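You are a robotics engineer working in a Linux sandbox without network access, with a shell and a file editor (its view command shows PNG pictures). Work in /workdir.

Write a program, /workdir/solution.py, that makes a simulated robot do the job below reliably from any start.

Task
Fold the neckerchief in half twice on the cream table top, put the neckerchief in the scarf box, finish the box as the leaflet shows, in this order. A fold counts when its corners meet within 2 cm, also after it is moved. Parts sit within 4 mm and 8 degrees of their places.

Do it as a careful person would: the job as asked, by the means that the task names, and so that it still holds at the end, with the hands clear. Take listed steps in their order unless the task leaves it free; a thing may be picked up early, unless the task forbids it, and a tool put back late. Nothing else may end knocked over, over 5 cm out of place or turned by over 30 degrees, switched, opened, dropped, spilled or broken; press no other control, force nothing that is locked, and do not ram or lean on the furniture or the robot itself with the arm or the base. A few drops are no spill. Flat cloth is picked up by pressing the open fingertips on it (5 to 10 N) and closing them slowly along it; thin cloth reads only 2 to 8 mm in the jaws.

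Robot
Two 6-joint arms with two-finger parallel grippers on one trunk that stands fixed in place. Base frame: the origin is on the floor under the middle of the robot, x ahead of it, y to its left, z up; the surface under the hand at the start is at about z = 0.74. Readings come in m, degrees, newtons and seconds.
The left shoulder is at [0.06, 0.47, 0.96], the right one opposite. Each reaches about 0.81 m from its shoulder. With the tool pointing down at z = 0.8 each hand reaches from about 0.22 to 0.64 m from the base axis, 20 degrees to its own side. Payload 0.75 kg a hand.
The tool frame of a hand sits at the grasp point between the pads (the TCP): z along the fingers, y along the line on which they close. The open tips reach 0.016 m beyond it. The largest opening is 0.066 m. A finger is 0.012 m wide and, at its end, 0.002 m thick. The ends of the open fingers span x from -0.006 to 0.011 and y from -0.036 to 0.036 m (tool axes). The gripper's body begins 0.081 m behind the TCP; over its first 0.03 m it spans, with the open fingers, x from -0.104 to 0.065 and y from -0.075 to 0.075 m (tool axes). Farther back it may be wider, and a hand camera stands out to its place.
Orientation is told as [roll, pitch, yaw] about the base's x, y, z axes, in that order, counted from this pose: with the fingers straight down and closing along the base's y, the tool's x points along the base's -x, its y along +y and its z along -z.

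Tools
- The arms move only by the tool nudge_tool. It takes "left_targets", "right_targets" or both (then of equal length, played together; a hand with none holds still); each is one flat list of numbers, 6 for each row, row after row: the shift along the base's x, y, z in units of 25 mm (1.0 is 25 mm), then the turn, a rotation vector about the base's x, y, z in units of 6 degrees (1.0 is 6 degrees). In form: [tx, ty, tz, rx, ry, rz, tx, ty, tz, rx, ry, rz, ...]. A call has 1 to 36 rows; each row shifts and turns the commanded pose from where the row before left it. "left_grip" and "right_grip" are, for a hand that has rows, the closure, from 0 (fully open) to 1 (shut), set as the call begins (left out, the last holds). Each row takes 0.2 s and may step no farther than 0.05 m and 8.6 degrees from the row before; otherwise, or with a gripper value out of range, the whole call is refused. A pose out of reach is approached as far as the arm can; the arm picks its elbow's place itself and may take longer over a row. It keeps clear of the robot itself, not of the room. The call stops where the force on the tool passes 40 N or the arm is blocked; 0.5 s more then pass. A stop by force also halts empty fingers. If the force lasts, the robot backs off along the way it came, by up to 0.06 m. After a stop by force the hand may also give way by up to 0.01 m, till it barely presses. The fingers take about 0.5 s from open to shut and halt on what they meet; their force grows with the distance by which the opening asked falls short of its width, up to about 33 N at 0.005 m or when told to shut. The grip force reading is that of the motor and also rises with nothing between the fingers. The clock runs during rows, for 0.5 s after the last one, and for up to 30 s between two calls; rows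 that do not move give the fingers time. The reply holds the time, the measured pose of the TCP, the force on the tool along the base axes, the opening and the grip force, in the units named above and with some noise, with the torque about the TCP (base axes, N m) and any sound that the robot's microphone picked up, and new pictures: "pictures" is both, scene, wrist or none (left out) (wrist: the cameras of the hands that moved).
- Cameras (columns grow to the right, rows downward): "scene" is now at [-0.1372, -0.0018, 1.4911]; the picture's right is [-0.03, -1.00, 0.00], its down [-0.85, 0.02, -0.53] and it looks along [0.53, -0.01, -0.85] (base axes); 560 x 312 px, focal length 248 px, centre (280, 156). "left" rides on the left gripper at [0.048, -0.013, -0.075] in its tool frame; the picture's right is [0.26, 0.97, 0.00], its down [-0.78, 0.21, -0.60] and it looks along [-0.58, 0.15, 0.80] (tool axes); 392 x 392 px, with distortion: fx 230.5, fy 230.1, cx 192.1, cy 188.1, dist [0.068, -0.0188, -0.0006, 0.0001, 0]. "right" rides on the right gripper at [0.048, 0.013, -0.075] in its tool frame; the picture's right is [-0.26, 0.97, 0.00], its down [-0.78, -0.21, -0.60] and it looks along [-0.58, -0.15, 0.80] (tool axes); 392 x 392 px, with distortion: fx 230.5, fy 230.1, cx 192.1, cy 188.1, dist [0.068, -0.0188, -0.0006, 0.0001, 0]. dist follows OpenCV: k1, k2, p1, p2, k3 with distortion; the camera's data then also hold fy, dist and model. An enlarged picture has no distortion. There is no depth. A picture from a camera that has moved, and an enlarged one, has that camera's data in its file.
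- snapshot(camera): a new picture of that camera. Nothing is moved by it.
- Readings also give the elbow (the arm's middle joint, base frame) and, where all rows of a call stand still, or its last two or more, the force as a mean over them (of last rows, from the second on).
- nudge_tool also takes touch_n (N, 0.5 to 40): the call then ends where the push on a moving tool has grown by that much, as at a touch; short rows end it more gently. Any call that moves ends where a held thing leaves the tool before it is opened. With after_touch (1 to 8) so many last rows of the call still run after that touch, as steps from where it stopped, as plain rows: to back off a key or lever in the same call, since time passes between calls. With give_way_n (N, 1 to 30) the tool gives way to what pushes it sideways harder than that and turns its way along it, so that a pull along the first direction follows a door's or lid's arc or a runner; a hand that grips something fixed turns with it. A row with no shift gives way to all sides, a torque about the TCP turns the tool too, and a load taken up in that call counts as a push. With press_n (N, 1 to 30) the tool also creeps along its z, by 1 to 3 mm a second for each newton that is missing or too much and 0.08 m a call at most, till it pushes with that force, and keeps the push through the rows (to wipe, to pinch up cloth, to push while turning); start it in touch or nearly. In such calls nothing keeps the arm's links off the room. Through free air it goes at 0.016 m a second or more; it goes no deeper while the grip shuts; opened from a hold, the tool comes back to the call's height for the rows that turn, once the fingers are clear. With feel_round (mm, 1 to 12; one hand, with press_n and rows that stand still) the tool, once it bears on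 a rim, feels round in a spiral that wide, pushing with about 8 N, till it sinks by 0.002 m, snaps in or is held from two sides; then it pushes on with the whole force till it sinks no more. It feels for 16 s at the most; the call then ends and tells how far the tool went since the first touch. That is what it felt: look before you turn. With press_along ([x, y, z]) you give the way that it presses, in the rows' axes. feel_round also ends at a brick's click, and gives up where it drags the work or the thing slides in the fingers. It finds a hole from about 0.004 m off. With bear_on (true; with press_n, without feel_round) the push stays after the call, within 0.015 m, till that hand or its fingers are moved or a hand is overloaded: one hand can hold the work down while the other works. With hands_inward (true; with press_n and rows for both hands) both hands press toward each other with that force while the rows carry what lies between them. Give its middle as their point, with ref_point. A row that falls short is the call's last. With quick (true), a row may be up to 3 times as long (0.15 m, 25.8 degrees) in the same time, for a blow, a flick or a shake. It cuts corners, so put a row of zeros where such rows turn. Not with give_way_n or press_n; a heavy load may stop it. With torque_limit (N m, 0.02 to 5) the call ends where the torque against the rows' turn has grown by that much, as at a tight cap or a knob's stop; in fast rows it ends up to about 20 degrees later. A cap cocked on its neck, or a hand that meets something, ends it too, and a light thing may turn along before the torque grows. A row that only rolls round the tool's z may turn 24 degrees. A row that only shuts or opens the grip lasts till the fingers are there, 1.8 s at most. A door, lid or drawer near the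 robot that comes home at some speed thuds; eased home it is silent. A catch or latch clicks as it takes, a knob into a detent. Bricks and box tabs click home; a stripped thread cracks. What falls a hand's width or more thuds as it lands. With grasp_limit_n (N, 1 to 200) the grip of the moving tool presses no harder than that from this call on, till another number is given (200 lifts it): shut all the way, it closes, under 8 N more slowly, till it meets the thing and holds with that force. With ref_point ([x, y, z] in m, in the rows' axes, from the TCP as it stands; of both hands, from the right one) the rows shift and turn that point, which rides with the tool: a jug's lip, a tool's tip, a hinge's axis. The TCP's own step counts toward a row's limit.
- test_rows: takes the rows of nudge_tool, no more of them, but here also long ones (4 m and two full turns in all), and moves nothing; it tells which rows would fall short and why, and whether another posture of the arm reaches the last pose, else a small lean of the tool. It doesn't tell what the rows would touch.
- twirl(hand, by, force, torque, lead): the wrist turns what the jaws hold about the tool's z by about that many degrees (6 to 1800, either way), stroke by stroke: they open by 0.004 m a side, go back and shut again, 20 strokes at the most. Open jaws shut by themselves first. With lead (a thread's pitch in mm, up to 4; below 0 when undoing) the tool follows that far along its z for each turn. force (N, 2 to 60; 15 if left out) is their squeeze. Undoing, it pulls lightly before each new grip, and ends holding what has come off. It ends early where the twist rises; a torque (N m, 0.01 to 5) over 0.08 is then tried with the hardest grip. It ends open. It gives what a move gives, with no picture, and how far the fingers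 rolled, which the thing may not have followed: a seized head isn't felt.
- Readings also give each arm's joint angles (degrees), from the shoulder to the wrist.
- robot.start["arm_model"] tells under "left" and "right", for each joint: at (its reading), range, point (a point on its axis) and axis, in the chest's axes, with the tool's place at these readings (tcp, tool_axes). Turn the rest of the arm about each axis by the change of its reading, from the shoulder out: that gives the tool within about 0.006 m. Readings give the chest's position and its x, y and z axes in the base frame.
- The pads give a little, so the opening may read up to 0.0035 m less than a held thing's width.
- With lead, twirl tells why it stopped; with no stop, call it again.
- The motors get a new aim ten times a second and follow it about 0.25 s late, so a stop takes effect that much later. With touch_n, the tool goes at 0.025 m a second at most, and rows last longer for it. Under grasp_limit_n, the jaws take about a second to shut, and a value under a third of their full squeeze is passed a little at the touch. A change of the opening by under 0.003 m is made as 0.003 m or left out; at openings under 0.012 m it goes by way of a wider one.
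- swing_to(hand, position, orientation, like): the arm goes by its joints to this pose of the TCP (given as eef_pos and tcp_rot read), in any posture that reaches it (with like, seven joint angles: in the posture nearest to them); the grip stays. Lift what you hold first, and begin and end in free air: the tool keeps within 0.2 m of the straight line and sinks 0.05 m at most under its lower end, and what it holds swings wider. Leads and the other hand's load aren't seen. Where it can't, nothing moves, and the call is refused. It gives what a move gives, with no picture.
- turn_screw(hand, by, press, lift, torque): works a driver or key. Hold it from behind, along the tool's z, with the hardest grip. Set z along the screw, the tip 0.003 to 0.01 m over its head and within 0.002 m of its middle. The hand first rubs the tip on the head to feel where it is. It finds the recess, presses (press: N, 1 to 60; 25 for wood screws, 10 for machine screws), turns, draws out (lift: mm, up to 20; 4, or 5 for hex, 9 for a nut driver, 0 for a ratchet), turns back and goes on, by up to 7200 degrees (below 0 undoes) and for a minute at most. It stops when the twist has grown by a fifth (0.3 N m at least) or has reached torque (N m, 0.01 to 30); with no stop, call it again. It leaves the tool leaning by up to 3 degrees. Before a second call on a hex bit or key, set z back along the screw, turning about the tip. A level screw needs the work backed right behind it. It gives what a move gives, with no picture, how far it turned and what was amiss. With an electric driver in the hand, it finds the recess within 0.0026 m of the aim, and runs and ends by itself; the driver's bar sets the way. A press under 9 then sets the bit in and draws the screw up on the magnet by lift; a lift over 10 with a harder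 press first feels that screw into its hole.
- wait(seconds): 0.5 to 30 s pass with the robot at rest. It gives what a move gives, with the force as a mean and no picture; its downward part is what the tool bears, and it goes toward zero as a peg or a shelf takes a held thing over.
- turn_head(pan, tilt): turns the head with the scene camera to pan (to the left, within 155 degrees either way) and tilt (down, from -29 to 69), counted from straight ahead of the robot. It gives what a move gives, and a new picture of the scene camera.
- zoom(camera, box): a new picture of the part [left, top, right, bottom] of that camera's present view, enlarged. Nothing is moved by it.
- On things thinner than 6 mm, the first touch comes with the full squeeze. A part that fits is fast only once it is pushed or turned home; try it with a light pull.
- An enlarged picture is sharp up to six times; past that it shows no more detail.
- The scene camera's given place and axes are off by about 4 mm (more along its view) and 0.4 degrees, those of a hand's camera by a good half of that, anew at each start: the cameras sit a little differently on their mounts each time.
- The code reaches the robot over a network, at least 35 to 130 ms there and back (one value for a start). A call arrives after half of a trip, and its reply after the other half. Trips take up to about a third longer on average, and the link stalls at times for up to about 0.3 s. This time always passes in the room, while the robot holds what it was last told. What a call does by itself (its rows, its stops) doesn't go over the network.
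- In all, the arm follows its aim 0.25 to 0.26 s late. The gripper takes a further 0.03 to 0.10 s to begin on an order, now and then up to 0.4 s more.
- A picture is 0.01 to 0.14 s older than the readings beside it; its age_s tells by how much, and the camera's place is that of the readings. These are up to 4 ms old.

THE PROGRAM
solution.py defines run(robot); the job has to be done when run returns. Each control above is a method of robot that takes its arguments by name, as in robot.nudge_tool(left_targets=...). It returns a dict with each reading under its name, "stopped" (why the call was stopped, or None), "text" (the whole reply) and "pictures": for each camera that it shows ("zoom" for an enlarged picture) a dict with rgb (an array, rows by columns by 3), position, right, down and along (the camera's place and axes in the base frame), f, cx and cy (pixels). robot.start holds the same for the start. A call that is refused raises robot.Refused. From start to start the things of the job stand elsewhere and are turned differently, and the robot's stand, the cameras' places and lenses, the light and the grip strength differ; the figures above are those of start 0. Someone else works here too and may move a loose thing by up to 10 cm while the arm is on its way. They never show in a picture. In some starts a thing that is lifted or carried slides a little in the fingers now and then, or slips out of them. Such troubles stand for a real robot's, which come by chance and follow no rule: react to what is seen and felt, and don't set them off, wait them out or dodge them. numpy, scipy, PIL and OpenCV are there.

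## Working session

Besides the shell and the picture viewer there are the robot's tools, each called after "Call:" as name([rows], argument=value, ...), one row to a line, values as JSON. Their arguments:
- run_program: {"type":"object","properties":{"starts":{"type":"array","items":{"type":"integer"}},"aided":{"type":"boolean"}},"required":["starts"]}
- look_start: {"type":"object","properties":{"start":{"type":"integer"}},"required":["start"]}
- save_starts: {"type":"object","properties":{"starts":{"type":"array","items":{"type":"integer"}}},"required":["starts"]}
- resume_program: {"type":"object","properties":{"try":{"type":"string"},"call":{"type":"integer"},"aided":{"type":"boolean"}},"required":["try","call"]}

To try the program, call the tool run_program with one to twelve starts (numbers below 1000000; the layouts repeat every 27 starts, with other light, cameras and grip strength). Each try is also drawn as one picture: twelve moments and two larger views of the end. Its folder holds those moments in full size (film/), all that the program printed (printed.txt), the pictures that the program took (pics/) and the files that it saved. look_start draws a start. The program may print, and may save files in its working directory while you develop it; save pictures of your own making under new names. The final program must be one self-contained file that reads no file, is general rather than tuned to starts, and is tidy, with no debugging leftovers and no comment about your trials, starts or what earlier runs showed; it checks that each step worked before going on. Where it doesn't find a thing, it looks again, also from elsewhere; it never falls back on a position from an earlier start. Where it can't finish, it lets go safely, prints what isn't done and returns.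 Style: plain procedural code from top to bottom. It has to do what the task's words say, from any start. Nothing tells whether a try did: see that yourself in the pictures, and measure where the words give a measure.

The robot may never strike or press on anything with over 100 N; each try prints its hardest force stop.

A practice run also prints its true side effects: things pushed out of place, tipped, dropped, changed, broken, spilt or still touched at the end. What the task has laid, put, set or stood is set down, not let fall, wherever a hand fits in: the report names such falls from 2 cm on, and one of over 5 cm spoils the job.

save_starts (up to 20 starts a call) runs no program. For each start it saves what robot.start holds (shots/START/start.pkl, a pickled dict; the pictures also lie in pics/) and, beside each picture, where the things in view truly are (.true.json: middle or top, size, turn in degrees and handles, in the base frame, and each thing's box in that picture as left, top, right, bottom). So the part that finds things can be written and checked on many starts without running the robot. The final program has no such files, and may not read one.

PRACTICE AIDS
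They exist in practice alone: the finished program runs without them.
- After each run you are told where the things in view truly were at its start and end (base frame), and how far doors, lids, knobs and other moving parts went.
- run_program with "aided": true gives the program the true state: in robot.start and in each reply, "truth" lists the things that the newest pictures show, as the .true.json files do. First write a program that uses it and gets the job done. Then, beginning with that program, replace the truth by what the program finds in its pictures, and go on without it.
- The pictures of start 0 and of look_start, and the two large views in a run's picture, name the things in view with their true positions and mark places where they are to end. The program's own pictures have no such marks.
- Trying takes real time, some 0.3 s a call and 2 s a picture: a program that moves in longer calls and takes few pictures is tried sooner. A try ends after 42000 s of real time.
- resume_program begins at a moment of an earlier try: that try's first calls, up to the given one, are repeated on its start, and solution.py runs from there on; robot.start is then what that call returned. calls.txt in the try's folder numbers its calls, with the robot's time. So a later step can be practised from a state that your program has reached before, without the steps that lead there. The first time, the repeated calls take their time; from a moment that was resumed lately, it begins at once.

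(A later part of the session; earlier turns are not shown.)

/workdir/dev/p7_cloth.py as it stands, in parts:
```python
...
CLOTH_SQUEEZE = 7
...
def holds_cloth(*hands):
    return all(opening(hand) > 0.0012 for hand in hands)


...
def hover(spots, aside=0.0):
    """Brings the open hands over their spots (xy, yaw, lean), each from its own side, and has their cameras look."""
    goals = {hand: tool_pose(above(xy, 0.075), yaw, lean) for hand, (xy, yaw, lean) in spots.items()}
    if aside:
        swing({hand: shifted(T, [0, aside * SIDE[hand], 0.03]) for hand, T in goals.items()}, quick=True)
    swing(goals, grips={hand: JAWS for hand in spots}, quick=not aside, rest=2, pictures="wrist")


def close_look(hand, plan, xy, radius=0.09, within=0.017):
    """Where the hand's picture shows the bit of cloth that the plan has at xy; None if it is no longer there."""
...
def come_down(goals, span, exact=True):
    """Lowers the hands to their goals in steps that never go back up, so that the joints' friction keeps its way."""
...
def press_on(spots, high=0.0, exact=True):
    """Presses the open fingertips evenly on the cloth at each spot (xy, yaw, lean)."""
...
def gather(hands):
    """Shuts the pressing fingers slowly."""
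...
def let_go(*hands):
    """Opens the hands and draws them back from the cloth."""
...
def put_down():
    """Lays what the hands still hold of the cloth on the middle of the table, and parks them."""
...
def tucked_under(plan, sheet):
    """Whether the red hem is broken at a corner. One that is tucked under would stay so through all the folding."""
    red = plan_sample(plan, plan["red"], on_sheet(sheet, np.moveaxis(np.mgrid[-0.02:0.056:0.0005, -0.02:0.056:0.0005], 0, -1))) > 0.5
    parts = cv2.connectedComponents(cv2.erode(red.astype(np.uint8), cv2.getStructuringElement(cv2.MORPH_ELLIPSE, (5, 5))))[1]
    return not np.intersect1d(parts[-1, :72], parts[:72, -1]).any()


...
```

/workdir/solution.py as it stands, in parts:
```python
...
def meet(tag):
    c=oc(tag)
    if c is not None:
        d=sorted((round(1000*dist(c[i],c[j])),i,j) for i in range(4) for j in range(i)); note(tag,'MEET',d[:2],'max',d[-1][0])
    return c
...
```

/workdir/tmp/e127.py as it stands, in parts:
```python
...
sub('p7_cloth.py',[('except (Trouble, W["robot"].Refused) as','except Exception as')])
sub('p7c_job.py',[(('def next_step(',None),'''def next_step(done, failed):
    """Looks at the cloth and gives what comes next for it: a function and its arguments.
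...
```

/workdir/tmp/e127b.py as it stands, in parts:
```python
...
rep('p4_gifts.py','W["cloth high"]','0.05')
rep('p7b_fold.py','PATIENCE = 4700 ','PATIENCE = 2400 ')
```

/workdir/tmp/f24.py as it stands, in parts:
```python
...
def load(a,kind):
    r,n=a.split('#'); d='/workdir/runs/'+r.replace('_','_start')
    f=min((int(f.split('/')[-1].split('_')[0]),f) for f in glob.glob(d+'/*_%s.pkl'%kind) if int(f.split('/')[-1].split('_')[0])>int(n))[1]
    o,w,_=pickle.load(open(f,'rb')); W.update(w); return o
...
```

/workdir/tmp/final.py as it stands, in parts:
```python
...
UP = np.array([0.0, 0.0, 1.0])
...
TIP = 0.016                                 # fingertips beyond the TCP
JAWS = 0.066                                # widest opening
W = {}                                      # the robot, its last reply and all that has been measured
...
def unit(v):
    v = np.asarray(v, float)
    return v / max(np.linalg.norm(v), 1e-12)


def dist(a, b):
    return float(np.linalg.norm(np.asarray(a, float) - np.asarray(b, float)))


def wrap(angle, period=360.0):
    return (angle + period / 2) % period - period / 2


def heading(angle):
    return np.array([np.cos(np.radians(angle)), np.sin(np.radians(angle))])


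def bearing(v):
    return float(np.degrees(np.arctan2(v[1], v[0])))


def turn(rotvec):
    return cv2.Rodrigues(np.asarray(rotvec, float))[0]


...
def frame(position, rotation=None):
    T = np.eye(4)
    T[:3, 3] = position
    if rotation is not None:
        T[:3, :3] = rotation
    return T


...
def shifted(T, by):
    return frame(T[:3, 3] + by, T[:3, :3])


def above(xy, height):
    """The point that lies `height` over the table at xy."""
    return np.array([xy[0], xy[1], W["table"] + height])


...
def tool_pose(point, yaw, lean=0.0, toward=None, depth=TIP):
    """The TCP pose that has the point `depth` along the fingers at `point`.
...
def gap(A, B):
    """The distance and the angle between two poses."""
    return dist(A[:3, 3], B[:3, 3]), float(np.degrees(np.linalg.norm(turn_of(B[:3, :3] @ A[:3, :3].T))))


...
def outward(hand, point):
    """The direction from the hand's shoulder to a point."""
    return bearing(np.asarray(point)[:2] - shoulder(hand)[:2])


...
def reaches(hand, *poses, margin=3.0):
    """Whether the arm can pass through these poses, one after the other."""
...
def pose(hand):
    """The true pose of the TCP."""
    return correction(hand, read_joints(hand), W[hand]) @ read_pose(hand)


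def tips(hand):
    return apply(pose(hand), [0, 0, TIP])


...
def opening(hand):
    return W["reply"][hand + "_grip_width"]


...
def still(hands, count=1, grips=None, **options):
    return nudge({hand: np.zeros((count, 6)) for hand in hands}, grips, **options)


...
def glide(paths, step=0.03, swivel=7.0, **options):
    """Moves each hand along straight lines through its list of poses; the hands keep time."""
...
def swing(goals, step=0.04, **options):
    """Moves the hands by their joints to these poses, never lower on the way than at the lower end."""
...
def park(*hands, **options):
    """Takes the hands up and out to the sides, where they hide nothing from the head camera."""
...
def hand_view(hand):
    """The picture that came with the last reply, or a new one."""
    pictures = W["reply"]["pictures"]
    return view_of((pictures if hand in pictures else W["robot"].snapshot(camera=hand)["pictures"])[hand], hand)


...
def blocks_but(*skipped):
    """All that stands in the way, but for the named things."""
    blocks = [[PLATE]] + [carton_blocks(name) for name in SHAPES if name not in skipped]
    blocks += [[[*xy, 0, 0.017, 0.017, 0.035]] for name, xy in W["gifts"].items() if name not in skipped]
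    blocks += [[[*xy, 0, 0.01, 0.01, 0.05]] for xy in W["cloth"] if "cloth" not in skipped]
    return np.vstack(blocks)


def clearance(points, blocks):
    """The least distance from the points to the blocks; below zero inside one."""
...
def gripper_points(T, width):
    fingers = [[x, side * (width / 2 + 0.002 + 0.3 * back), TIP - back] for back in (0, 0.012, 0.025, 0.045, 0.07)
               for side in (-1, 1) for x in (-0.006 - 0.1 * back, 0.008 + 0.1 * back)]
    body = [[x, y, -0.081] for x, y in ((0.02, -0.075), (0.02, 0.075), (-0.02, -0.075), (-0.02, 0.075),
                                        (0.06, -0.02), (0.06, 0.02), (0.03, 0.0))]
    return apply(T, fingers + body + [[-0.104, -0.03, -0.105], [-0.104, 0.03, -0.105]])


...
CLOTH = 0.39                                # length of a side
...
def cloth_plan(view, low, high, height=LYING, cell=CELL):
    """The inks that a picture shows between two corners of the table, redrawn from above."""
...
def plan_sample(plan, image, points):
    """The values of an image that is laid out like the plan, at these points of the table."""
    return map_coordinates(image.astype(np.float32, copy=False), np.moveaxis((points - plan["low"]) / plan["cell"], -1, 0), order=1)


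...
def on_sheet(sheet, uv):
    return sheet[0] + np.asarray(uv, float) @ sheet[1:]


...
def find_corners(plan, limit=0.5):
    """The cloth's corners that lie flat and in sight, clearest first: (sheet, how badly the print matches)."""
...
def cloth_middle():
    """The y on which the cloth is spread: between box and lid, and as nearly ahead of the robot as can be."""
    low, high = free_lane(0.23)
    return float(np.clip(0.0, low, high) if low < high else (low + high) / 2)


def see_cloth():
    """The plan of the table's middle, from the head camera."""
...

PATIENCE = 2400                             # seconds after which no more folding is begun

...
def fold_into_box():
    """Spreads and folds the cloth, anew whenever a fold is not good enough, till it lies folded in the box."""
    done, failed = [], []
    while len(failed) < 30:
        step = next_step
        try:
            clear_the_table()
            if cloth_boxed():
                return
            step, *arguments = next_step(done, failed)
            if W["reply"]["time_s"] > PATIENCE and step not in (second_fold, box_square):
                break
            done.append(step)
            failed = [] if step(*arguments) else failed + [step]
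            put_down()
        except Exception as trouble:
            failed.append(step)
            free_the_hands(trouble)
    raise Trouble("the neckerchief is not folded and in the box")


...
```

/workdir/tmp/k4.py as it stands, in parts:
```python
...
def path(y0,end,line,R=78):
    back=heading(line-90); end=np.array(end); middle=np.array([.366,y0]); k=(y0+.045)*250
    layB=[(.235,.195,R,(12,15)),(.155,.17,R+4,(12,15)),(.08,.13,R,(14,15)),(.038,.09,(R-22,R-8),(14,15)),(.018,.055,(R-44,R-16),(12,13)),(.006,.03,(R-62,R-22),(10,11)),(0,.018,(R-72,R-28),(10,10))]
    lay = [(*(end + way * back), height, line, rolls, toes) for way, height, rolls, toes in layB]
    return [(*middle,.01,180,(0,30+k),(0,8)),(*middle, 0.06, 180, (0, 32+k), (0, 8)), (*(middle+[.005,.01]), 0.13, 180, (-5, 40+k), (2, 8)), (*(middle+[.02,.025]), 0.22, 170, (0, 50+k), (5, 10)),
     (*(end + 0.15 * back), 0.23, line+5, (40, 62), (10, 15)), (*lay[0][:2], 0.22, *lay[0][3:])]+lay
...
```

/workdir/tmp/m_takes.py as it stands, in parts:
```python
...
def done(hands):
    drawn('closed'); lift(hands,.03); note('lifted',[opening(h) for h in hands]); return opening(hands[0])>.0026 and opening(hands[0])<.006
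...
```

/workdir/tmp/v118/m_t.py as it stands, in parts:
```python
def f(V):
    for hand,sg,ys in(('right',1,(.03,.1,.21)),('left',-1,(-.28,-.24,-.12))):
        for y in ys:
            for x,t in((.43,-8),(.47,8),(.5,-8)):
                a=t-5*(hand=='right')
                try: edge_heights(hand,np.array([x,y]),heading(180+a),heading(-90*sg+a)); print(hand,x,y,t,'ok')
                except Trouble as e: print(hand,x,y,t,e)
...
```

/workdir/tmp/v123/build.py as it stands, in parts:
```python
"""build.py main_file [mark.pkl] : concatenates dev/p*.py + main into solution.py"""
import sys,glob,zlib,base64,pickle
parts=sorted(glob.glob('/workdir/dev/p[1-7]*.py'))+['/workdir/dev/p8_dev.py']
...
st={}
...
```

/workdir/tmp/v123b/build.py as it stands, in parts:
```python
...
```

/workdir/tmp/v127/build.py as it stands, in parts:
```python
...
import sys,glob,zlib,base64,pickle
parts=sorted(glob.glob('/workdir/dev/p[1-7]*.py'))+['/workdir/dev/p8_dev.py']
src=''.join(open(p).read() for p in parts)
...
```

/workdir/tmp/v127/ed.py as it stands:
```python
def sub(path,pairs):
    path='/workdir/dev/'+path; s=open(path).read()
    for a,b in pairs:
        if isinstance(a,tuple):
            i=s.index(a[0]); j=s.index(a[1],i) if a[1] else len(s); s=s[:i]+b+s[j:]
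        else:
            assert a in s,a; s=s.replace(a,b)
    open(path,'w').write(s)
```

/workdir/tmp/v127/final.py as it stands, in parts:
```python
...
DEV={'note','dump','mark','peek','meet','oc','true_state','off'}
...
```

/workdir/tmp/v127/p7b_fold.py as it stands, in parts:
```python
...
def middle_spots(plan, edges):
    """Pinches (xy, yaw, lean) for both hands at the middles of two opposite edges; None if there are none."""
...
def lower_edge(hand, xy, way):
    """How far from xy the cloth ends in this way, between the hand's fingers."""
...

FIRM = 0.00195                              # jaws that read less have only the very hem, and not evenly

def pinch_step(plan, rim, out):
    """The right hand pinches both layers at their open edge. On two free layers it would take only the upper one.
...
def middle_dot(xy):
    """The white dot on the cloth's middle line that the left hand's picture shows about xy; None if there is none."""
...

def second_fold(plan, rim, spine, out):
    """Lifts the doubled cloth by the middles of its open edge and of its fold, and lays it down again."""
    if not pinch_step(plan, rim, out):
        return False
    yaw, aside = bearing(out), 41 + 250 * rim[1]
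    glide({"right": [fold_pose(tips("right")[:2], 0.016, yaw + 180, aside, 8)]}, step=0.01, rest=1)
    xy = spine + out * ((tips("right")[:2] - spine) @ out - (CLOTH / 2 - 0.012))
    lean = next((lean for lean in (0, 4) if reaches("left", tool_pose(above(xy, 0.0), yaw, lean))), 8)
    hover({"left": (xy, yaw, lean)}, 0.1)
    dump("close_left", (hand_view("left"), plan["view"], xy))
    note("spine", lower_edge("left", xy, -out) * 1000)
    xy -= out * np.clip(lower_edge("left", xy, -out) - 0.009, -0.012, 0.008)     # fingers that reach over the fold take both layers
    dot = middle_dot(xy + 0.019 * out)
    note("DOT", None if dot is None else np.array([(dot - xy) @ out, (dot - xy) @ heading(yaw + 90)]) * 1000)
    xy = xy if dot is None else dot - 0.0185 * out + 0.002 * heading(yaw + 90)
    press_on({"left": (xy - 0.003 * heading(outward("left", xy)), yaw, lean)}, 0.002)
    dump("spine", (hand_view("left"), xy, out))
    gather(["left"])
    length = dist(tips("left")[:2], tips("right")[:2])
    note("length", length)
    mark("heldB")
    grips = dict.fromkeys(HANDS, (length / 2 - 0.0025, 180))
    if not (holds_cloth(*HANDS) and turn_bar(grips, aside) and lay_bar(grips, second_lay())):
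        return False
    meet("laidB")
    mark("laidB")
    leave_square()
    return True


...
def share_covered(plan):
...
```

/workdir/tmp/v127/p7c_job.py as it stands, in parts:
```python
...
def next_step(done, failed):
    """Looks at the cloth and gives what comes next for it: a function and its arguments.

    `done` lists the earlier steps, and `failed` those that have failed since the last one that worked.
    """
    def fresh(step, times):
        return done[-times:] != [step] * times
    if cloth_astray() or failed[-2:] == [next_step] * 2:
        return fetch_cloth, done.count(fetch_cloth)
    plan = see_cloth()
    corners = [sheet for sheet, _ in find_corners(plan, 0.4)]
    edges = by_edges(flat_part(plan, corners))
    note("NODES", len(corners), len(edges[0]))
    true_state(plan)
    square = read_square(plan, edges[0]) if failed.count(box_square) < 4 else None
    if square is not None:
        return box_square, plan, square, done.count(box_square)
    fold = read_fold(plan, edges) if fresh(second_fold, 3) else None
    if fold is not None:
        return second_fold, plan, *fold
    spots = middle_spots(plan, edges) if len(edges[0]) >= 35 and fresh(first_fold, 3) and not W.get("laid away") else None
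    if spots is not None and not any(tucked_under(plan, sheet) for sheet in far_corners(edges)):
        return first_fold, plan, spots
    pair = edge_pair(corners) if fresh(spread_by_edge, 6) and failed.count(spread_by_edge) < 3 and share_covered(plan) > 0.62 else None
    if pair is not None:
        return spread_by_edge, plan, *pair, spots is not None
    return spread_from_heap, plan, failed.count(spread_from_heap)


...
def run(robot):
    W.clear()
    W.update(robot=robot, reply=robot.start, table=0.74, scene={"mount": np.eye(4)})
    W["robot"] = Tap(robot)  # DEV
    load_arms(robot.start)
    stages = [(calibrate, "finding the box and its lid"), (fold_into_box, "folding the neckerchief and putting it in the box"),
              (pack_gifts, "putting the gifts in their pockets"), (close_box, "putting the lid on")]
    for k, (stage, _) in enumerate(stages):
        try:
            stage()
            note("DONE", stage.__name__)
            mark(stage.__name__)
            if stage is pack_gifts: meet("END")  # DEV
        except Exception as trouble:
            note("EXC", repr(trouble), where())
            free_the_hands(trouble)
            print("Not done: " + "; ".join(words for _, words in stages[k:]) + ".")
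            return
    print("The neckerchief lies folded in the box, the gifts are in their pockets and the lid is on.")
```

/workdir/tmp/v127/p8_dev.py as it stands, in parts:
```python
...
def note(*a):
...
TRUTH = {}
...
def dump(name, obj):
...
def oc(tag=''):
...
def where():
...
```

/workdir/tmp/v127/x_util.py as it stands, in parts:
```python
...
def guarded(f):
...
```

```bash
cd /workdir; cat > tmp/e128.py <<'EOF'
import sys; sys.path.insert(0,'/workdir/dev')
from ed import sub
sub('p7b_fold.py',[
("FIRM = 0.00195 ","FIRM = 0.00185 "),
(("def second_fold(","    yaw, aside ="),'''def pinch_spine(xy, out):
    """The left hand pinches the fold near xy, in line with the dot on the cloth's middle line."""
    yaw, across = bearing(out), heading(bearing(out) + 90)
    lean = next((lean for lean in (0, 4) if reaches("left", tool_pose(above(xy, 0.0), yaw, lean))), 8)
    hover({"left": (xy, yaw, lean)}, 0.1)
    dump("close_left", (hand_view("left"), None, xy))
    note("spine", lower_edge("left", xy, -out) * 1000)
    xy = xy - out * np.clip(lower_edge("left", xy, -out) - 0.009, -0.012, 0.008)     # fingers that reach over the fold take both layers
    dot = middle_dot(xy + 0.019 * out)
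    note("DOT", None if dot is None else np.array([(dot - xy) @ out, (dot - xy) @ across]) * 1000)
    xy = xy if dot is None else dot - 0.0185 * out
    for _ in range(3):
        press_on({"left": (xy - 0.003 * heading(outward("left", xy)), yaw, lean)}, 0.002)
        dot = middle_dot(tips("left")[:2] + 0.019 * out)
        off = 0.0 if dot is None else (tips("left")[:2] - dot) @ across - 0.003
        note("OFF", off * 1000)
        if abs(off) < 0.002:
            break
        xy = xy - np.clip(0.8 * off, -0.004, 0.004) * across
    dump("spine", (hand_view("left"), xy, out))
    gather(["left"])


def second_fold(plan, rim, spine, out):
    """Lifts the doubled cloth by the middles of its open edge and of its fold, and lays it down again."""
    if not pinch_step(plan, rim, out):
        return False
'''),
(("    xy = spine + out * (","    length = dist(tips"),'''    pinch_spine(spine + out * ((tips("right")[:2] - spine) @ out - (CLOTH / 2 - 0.012)), out)
'''),
])
s=open('/workdir/dev/p7_cloth.py').read()
s+='''

# ---------------------------------------------------------------- dog-ears

TIP_SPAN = 0.048
# How far in from the corner and how high the tip is held, and by how much it is bent back.
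BEND_BACK = [(0.014, 0.03, 0), (0.029, 0.065, 6), (0.053, 0.1, 25), (0.071, 0.125, 75), (0.056, 0.1, 31), (0.039, 0.06, 6)]


def bluntness(plan, sheet):
    """How much of a corner's tip is missing from the outline."""
    u, v = np.mgrid[-0.02:0.036:0.001, -0.02:0.036:0.001]
    red = plan_sample(plan, plan["red"], on_sheet(sheet, np.stack([u, v], -1))) > 0.5
    hems = sum(np.median(u[mask[:, 40:].argmax(0), 0]) for mask in (red, red.T))
    return np.sort(np.where(red & (abs(u - v) < 0.0155), u + v, np.inf), axis=None)[3] / 2 - hems / 4


def dog_eared(plan, sheet):
    """Whether the tip of a corner is folded in on top of the cloth. It is too light to unfold by itself."""
    fine = cloth_plan(plan["view"], sheet[0] - 0.07, sheet[0] + 0.07, cell=0.001)
    return 0.0059 < bluntness(fine, sheet) < 0.014 and not tucked_under(plan, sheet)


def tip_poses(hand, corner, inward):
    """The pose in which the jaws shut on a raised tip, and the poses that bend it back; None if there are none."""
    yaw = outward(hand, corner) + wrap(bearing(inward) + 90 - outward(hand, corner), 180)
    hinge, blocks = np.cross([*inward, 0], UP), blocks_but("cloth")
    for lean in range(0, 48, 4):
        poses = []
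        for inset, height, bend in [(EAR[0], EAR[1] + 0.006 * np.sin(np.radians(lean)), 0)] + BEND_BACK:
            R = turn(hinge * np.radians(bend)) @ tool_pose(np.zeros(3), yaw, lean + bend / 4)[:3, :3]
            poses.append(frame(above(corner + inset * inward, height) - R @ [0.0035, 0, TIP - 0.002], R))
        if (reaches(hand, shifted(poses[0], 0.08 * UP), *poses, margin=6) and reaches(hand, *(shifted(T, 0.02 * UP) for T in poses))
                and all(clearance(gripper_points(T, TIP_SPAN), blocks) > 0.008 for T in poses)):
            note("tip poses", hand, corner, "%.0f %.0f" % (yaw, lean))
            return poses
    return None


EAR = [0.011, 0.0045]


def unfold_tip(plan, sheet):
    """The jaws shut just over a dog-ear, which sets it upright. They lift it, and the cloth's own weight bends it back."""
    hand = "left" if sheet[0, 1] > cloth_middle() else "right"
    poses, xy = tip_poses(hand, sheet[0], unit(unit(sheet[1]) + unit(sheet[2]))), on_sheet(sheet, (0.05, 0.05))
    if poses is None:
        return
    swing({hand: shifted(poses[0], 0.073 * UP)}, grips={hand: JAWS}, quick=True, rest=2, pictures="wrist")
    seen, close = close_look(hand, plan, xy, 0.045), cloth_plan(hand_view(hand), sheet[0] - 0.07, sheet[0] + 0.07, cell=0.001)
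    note("EAR", hand, None if seen is None else bluntness(close, np.vstack([sheet[0] + seen - xy, sheet[1:]])) * 1000); ear("before", sheet)  # DEV
    if seen is not None and bluntness(close, np.vstack([sheet[0] + seen - xy, sheet[1:]])) > EAR_LIMIT:
        poses = [shifted(T, np.r_[seen - xy, 0]) for T in poses]
        come_down({hand: poses[0]}, TIP_SPAN)
        dump("tipopen", hand_view(hand))
        still([hand], 5, {hand: 0}, grasp_limit_n=CLOTH_SQUEEZE + 1)
        dump("tipshut", hand_view(hand)); note("CAUGHT", opening(hand), (pose(hand) - poses[0])[:3, 3] * 1000); ear("shut", sheet)  # DEV
        if holds_cloth(hand):
            glide({hand: poses[1:5]}, 0.015, 5.0, rest=2)
            note("BENT", opening(hand), gap(pose(hand), poses[4]))
            glide({hand: poses[5:]}, 0.015, 5.0)
            let_go(hand)
    park(hand)
    ear("after", sheet)  # DEV


EAR_LIMIT = 0.004


def unfold_tips(plan, sheets):
    for sheet in sheets:
        unfold_tip(plan, sheet)
    return True
'''
open('/workdir/dev/p7_cloth.py','w').write(s)
sub('p7c_job.py',[
("        return done[-times:] != [step] * times\n","        return [earlier for earlier in done if earlier is not unfold_tips][-times:] != [step] * times\n"),
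("    spots = middle_spots(plan, edges) if",'''    ears = [sheet for sheet in corners if dog_eared(plan, sheet)] if share_covered(plan) > 0.62 else []
    if ears and done[-2:] != [unfold_tips] * 2:
        return unfold_tips, plan, ears
    spots = middle_spots(plan, edges) if'''),
])
open('/workdir/dev/p8_dev.py','a').write('''def ear(tag,sheet):
    c=oc('e')
    if c is None: return
    k=int(np.argmin(np.linalg.norm(c[:,:2]-sheet[0],axis=1))); txt=''
    if tag=='after':
        plan=see_cloth(); dump('after',plan['view']); found=find_corners(plan,.4)
        if found: sheet=min(found,key=lambda f:dist(f[0][0],c[k,:2]))[0]; txt='ear %s tucked %s'%(dog_eared(plan,sheet),tucked_under(plan,sheet))
    note('TIPTRUE',tag,k,(np.linalg.solve(sheet[1:].T,c[k,:2]-sheet[0])*1000).round(),'z%d'%(c[k,2]*1000-740),TRUTH['neckerchief']['lies_open'],txt)
''')
EOF
python3 tmp/e128.py; cat dev/x_util.py; cat > dev/m_x.py <<'EOF'
def main(V):
    globals()['EAR_LIMIT']=0.002
    for k in range(2):
        step,*a=next_step([],[]); note('STEP',step.__name__); V.append(a[0]['view'])
        if step is not unfold_tips: break
        step(*a); put_down()
run=guarded(main)
EOF
cat tmp/mk.sh dev/mock.py | head -60
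```

```text
def zone(V, c=(.42, 0), b=.25): V.append(look_at([above(c, 0)], b))
def brief(tag,h,t0):
    r=W['reply']
    note(tag,'dt %.1f'%(r['time_s']-t0),'z %.4f'%tips(h)[2],'tilt %.1f %.1f'%tuple(np.degrees(pose(h)[2,[1,0]])),'fz',r[h+'_ft_force'][2],'w',r[h+'_grip_width'],'F',r[h+'_gripper_force'])
def crop(v): return {'rgb':cv2.resize(v['rgb'][10:290,56:336],(312,312))}
def guarded(f):
    def run(robot):
        V=[]; begin(robot)
        try: f(V)
        except Exception as e:
            import traceback; note('EXC',' | '.join(l.strip() for l in traceback.format_exc().split('\n') if '~' not in l and '^' not in l)[-420:])
        dump('x',V)
    return run
# mk.sh rundir step  : dry-runs the first such step of that run
d=/workdir/runs/$1; n=$(grep -m1 "STEP $2" $d/log.txt | cut -d' ' -f2 | tr -d '#')
m=$(ls $d/mark_*_look.pkl | awk -F_ -v n=$n '$(NF-1)+0<=n+0{b=$0} END{print b}'); v=$(ls $d/*_state.pkl | awk -F/ -v n=$n '$NF+0<=n+0{b=$0} END{print b}')
cd /workdir; python3 dev/build.py dev/m_t.py $m >/dev/null; VIEW=$v python3 dev/mock.py $m | tail -5; grep -E "ONCE|RESULT|SLID| step |_fold" tmp/mock/log.txt | cut -c1-120
"""dry run: python3 dev/mock.py mark.pkl  (runs solution.py on an ideal kinematic robot; pictures are stale)"""
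import sys,os,pickle,glob; import numpy as np
os.makedirs('/workdir/tmp/mock',exist_ok=True); f=os.path.abspath(sys.argv[1]); os.chdir('/workdir/tmp/mock')
G={}; exec(compile(open('/workdir/solution.py').read(),'solution.py','exec'),G); W=G['W']
s,n=pickle.load(open(f,'rb')); R=G['Rotation']
def pic(v):
    T=v['given']; return dict(rgb=v['rgb'],position=T[:3,3],right=T[:3,0],down=T[:3,1],along=T[:3,2],f=v['f'][0],cx=v['centre'][0],cy=v['centre'][1])
P=pic(s['overview'])
class Mock:
    class Refused(Exception): pass
    def __init__(m): m.start=dict(s['reply'],pictures={}); m.r=m.start
    def out(m,**p): m.r=dict(m.r,stopped=None,text='',truth=None,pictures=p); return m.r
    def snapshot(m,camera): return m.out(**{camera:P})
    def zoom(m,camera,box): return m.out(zoom=P)
    def wait(m,seconds): return m.out()
    def turn_head(m,**k): return m.out(scene=P)
    def swing_to(m,hand,position,orientation,like):
        r=m.r=dict(m.r); r[hand+'_joint angles']=list(like); r[hand+'_eef_pos']=np.array(position); r[hand+'_tcp_rot']=np.array(orientation); return m.out()
    def nudge_tool(m,**k):
        r=m.r=dict(m.r)
        for h in G['HANDS']:
            if h+'_targets' not in k: continue
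            rows=np.reshape(k[h+'_targets'],(-1,6)); lim=3 if k.get('quick') else 1
            assert len(rows)<=36 and np.linalg.norm(rows[:,:3],axis=1).max()<=2*lim and np.linalg.norm(rows[:,3:],axis=1).max()<=1.433*lim,('refused',np.abs(rows).max(0))
            q=G['read_joints'](h,r); T=G['chain'](h,q)[0]; T[:3,3]=T[:3,3]; d=np.array(r[h+'_eef_pos'])-T[:3,3]; qs=[q]
            for row in rows:
                T=G['frame'](T[:3,3]+row[:3]*.025,G['turn'](np.radians(6*row[3:]))@T[:3,:3])
                for j in (0,):
                    q2=G['solve_arm'](h,W[h]['base']@T,q,-5)
                if q2 is None: print('MOCK short row',h,T[:3,3]); break
                q=q2; qs.append(q)
            jump=np.degrees(np.abs(np.diff(qs,axis=0))).max(0) if len(qs)>1 else 0
            if np.max(jump)>25 or len(sys.argv)>2 and np.max(jump)>1: print('MOCK',G['CALLS'][0],h,'rows',len(rows),'q',np.degrees(q).round(),'step',np.round(jump))
            T=G['chain'](h,q)[0]; a=list(r[h+'_joint angles'])
            for i,j in enumerate(G['JOINTS']): a[j]=float(np.degrees(q[i]))
            r[h+'_joint angles']=a; r[h+'_eef_pos']=T[:3,3]+d*0; r[h+'_tcp_rot']=R.from_matrix(T[:3,:3]@G['FINGERS_DOWN']).as_euler('xyz',degrees=True)
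            if h+'_grip' in k: r[h+'_grip_width']=max(.066*(1-k[h+'_grip']),.0032)
        return m.out(**({'left':P,'right':P} if k.get('pictures') else {}))
G['MOCK']=True; G['OPT']['steps']=1; G['run'](Mock()); L=open('log.txt').read()
print(L[L.index('EXC'):][-600:] if 'EXC' in L else 'ok')
```

```bash
cd /workdir; python3 dev/final.py | tail -3; cat > tmp/g4.py <<'EOF'
import sys,glob,pickle,numpy as np,cv2,time
G={}; exec(open('/workdir/tmp/final.py').read(),G); W=G['W']; globals().update({k:v for k,v in G.items() if k[0]!='_'})
D=[e for f in sorted(glob.glob('/workdir/tmp/ears_*.pkl')) for e in pickle.load(open(f,'rb'))]
for e in D:
    if not (e['z']>6.5 and e['uv'].sum()>20): continue
    v,w,T=pickle.load(open(e['f'],'rb')); W.update(w); s=e['sheet']; t=time.time()
    hand="left" if s[0,1]>cloth_middle() else "right"
    d=dog_eared({'view':v},s); p=tip_poses(hand,s[0],unit(unit(s[1])+unit(s[2])))
    print(e['f'].split('start')[1][:-10],e['uv'].round(),'z%d'%e['z'],s[0].round(2),hand,d,None if p is None else round(np.degrees(np.arccos(-p[0][2,2]))),'%.1fs'%(time.time()-t))
EOF
python3 tmp/g4.py
```

```text
2737 lines
112/221 [ 9. 15.] z27 [ 0.59 -0.14] right False 12 0.1sTraceback (most recent call last):
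  File "/workdir/tmp/g4.py", line 8, in <module>
    d=dog_eared({'view':v},s); p=tip_poses(hand,s[0],unit(unit(s[1])+unit(s[2])))
  File "<string>", line 2112, in dog_eared
  File "<string>", line 2063, in tucked_under
KeyError: 'red'
```

```bash
cd /workdir; sed -i "s/d=dog_eared({'view':v},s)/d=dog_eared({'view':v,**cloth_plan(v,s[0]-.1,s[0]+.1)},s)/" tmp/g4.py; python3 tmp/g4.py; python3 dev/build.py dev/m_x.py runs/126_start124/mark_242_look.pkl runs/127_start143/mark_292_look.pkl
```

```text
112/221 [ 9. 15.] z27 [ 0.59 -0.14] right False 12 0.1s
112/467 [18. 11.] z14 [0.63 0.24] left True 24 0.1s
113/192 [12. 13.] z12 [0.34 0.12] left True None 0.2s
113/192 [57. 27.] z13 [0.59 0.08] left False 24 0.1s
113/225 [ 7. 47.] z8 [ 0.61 -0.28] right False 8 0.1s
113/257 [16. 11.] z10 [0.3 0.1] left True None 0.2s
113/288 [13. 11.] z11 [0.23 0.1 ] left True None 0.2s
115/363 [14. 17.] z15 [ 0.63 -0.15] right True 32 0.1s
116/480 [19. 15.] z21 [ 0.32 -0.18] right False None 0.2s
116/545 [11. 11.] z11 [ 0.24 -0.19] right False None 0.2s
118/444 [22. 14.] z10 [0.62 0.16] left True 16 0.1s
124/244 [11. 14.] z12 [ 0.63 -0.25] right True 16 0.1s
125/380 [13. 13.] z13 [ 0.63 -0.19] right False 20 0.1s
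125/524 [16. 13.] z14 [0.59 0.21] left True 4 0.1s
128/399 [ 7. 16.] z11 [ 0.25 -0.12] right True None 0.2s
128/459 [ 7. 18.] z10 [ 0.26 -0.12] right True None 0.1s
134/1109 [ 8. 16.] z16 [ 0.63 -0.2 ] right False 16 0.1s
134/674 [29. 16.] z22 [0.64 0.18] left True 28 0.1s
134/768 [ 8. 13.] z16 [ 0.62 -0.18] right False 16 0.0s
137/1165 [42. 33.] z9 [0.28 0.26] left False None 0.1s
137/405 [18.  9.] z10 [0.24 0.26] left True None 0.1s
137/492 [21. 14.] z16 [0.63 0.25] left False 16 0.1s
137/511 [28.  7.] z9 [0.63 0.24] left False 20 0.1s
137/987 [15. 14.] z15 [ 0.61 -0.13] right True 20 0.0s
142/1030 [15. 18.] z11 [ 0.61 -0.2 ] right True 12 0.0s
142/1066 [18. 17.] z11 [0.6  0.15] left True 12 0.0s
142/1066 [13. 20.] z8 [ 0.23 -0.19] right False None 0.1s
142/1087 [17. 16.] z11 [0.6  0.15] left True 12 0.1s
142/1087 [18. 17.] z9 [ 0.24 -0.2 ] right False None 0.1s
142/1118 [16. 16.] z9 [ 0.25 -0.18] right True None 0.1s
142/1139 [11. 17.] z14 [ 0.25 -0.19] right True None 0.1s
142/1268 [15. 10.] z12 [ 0.3  -0.22] right False None 0.1s
142/1301 [24. 18.] z11 [0.62 0.18] left True 16 0.1s
142/833 [15. 13.] z26 [ 0.29 -0.2 ] right False None 0.1s
142/866 [15. 11.] z14 [0.62 0.2 ] left True 12 0.0s
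142/866 [10. 21.] z12 [ 0.26 -0.18] right False None 0.1s
143/1088 [10. 17.] z10 [ 0.24 -0.22] right True None 0.1s
143/1088 [16. 15.] z11 [0.62 0.15] left True 20 0.0s
143/1326 [18. 16.] z10 [ 0.61 -0.19] right True 16 0.1s
143/273 [17. 10.] z19 [ 0.63 -0.16] right False 24 0.1s
143/273 [10. 17.] z13 [0.22 0.17] left False None 0.1s
143/294 [17. 10.] z19 [ 0.63 -0.16] right True 24 0.1s
143/294 [13. 16.] z8 [0.21 0.17] left True None 0.1s
143/412 [18. 12.] z11 [0.64 0.17] left True 24 0.1s
143/433 [16. 14.] z12 [0.64 0.17] left True 28 0.1s
143/509 [20. 16.] z9 [0.31 0.18] left True None 0.1s
143/543 [15. 13.] z11 [ 0.63 -0.18] right True 20 0.1s
143/543 [29.  4.] z14 [0.25 0.19] left False None 0.1s
143/701 [24. 20.] z10 [ 0.28 -0.16] right False None 0.1s
143/734 [16. 15.] z15 [0.61 0.19] left False 12 0.0s
143/734 [17. 18.] z11 [ 0.25 -0.19] right False None 0.1s
143/768 [16. 18.] z13 [ 0.63 -0.21] right True 20 0.1s
143/768 [10. 12.] z22 [0.24 0.18] left False None 0.1s
143/902 [18. 15.] z10 [0.6  0.17] left True 12 0.1s
143/902 [10. 16.] z8 [ 0.24 -0.24] right True None 0.2s
143/996 [20. 16.] z9 [ 0.63 -0.21] right True 20 0.1s
143/996 [12. 13.] z7 [0.21 0.14] left True None 0.2s
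126_start124 resume at call 242
127_start143 resume at call 292
```

Call:
resume_program(try="126_start124", call=242, aided=true)

```text
start 124: the program ran to its end; ended at 448 s after 25 calls; force stops 0; side effects: none; picture: runs/128_start124/film.png
truly, at the start (base frame, m): neckerchief middle [0.459, -0.147, 0.761], its own corners [[0.467, -0.043, 0.741], [0.398, -0.156, 0.741], [0.441, -0.292, 0.741], [0.523, -0.129, 0.741]], 20% lying open; cream table top top [0.56, -0.1, 0.74], turned -90.0 degrees; scarf box top [0.359, -0.485, 0.744], turned -90.0 degrees; scarf box lid middle [0.391, 0.362, 0.766], turned 165.0 degrees; scent bottle middle [0.708, 0.312, 0.756], turned -151.0 degrees; cedar block middle [0.251, -0.01, 0.755], turned -157.0 degrees; ring case middle [0.58, 0.081, 0.755], turned -26.0 degrees; guest soap middle [0.641, -0.211, 0.754], turned -127.0 degrees; lip balm middle [0.613, -0.41, 0.754], turned 102.0 degrees; scarf box middle [0.39, -0.485, 0.76], turned -90.0 degrees
truly, at the end (base frame, m): neckerchief middle [0.429, -0.054, 0.741], its own corners [[0.62, 0.148, 0.741], [0.248, 0.095, 0.741], [0.233, -0.242, 0.741], [0.626, -0.248, 0.742]], 99% lying open; cream table top top [0.56, -0.1, 0.74], turned -90.0 degrees; scarf box top [0.359, -0.485, 0.744], turned -90.0 degrees; scarf box lid middle [0.391, 0.362, 0.766], turned 165.0 degrees; scent bottle middle [0.708, 0.312, 0.756], turned -151.0 degrees; cedar block middle [0.259, -0.679, 0.755], turned 135.0 degrees; ring case middle [0.58, 0.319, 0.755], turned -1.0 degrees; guest soap middle [0.457, -0.681, 0.754], turned 134.0 degrees; lip balm middle [0.537, -0.68, 0.754], turned 45.0 degrees; scarf box middle [0.39, -0.485, 0.76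], turned -90.0 degrees
```

```bash
cd /workdir; grep -v " e \[\|quick" runs/128_start124/log.txt | cut -c1-200
```

```text
408 #242 resumed 242 ['stopped', 'text', 'time_s', 'left_eef_pos', 'left_tcp_rot', 'left_ft_force']
408 #244 NODES 3 48
408 #245 STATE [ 0.619  0.148  0.741  0.248  0.095  0.741  0.232 -0.241  0.741  0.615 -0.236  0.752] 0.97
408 #245 STATE MEET [(336, 2, 1), (375, 1, 0)] max 549
408 #245 STEP unfold_tips
408 #245 tip poses right [ 0.63  -0.247] 45 16
415 #246 close look right [ 0.554 -0.502] 0.05
415 #246 EAR right 9.0
415 #247 TIPTRUE before 3 [11. 14.] z12 0.97 
421 #254 down [array([ 0.797, -0.156,  2.394])]
425 #257 CAUGHT 0.0017 [ 2.404 -0.07   2.505]
425 #258 TIPTRUE shut 3 [6. 8.] z7 0.98 
430 #259 BENT 0.0017 (0.004559936199917899, 1.4825226800974771)
440 #265 TIPTRUE after 3 [3. 5.] z2 0.99 ear False tucked False
440 #266 NODES 3 48
440 #267 STATE [ 0.62   0.148  0.741  0.248  0.095  0.741  0.233 -0.242  0.741  0.626 -0.248  0.742] 0.99
440 #267 STATE MEET [(337, 2, 1), (376, 1, 0)] max 549
440 #267 middle [ 0.    -0.028 -0.298 -0.448 -1.624]
440 #267 middle [ 0.    -1.743 -0.428 -1.883  4.378  4.408]
440 #267 STEP first_fold
```

```bash
cd /workdir; cat > tmp/e129.py <<'EOF'
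import sys; sys.path.insert(0,'/workdir/dev')
from ed import sub
sub('p7_cloth.py',[
("BEND_BACK = [(0.014, 0.03, 0), (0.029, 0.065, 6), (0.053, 0.1, 25), (0.071, 0.125, 75), (0.056, 0.1, 31), (0.039, 0.06, 6)]",
 "BEND_BACK = [(0.014, 0.03, 0), (0.029, 0.065, 6), (0.053, 0.1, 25), (0.071, 0.125, 72), (0.056, 0.1, 31), (0.039, 0.06, 6)]"),
("(EAR[0], EAR[1] + 0.006","(0.011, 0.004 + 0.006"),
("EAR = [0.011, 0.0045]\n\n\n",""),("EAR_LIMIT = 0.004\n\n\n",""),("> EAR_LIMIT:","> 0.005:"),
('''    """Whether the tip of a corner is folded in on top of the cloth. It is too light to unfold by itself."""''',
 '''    """Whether the tip of a corner is folded in on top of the cloth. It is too light to unfold by itself."""'''),
])
sub('p7c_job.py',[
("    ears = [sheet for sheet in corners if dog_eared(plan, sheet)] if share_covered(plan) > 0.62 else []\n    if ears and done[-2:] != [unfold_tips] * 2:",
 "    ears = [sheet for sheet in corners if sheet[1:, 0].sum() < 0 and dog_eared(plan, sheet)]\n    if ears and share_covered(plan) > 0.62 and done[-2:] != [unfold_tips] * 2:"),
("            done.append(step)\n","            if W['reply']['time_s'] > 1350 and step in (spread_from_heap, spread_by_edge, fetch_cloth): break  # DEV\n            done.append(step)\n"),
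("            if stage is pack_gifts: meet(\"END\")  # DEV\n","            if stage is fold_into_box: return  # DEV\n"),
])
sub('p7b_fold.py',[("PATIENCE = 2400 ","PATIENCE = 6000 ")])
EOF
python3 tmp/e129.py; python3 dev/final.py | tail -3; bash tmp/mk.sh 125_start114 second_fold; python3 dev/build.py dev/m_none.py; grep -n "^PATIENCE" solution.py
```

```text
2731 lines
ok
437 #286 ONCE [ 7.651  3.851 13.756  0.    -0.5  ]
437 #286 ONCE [ 0.7   -4.85   6.822  0.     2.5  ]
437 #286 second_fold
437 #298 step 3.926499192123454 [-1.074  5.   ]
437 #341 RESULT True
2520:PATIENCE = 6000                             # seconds after which no more folding is begun
```

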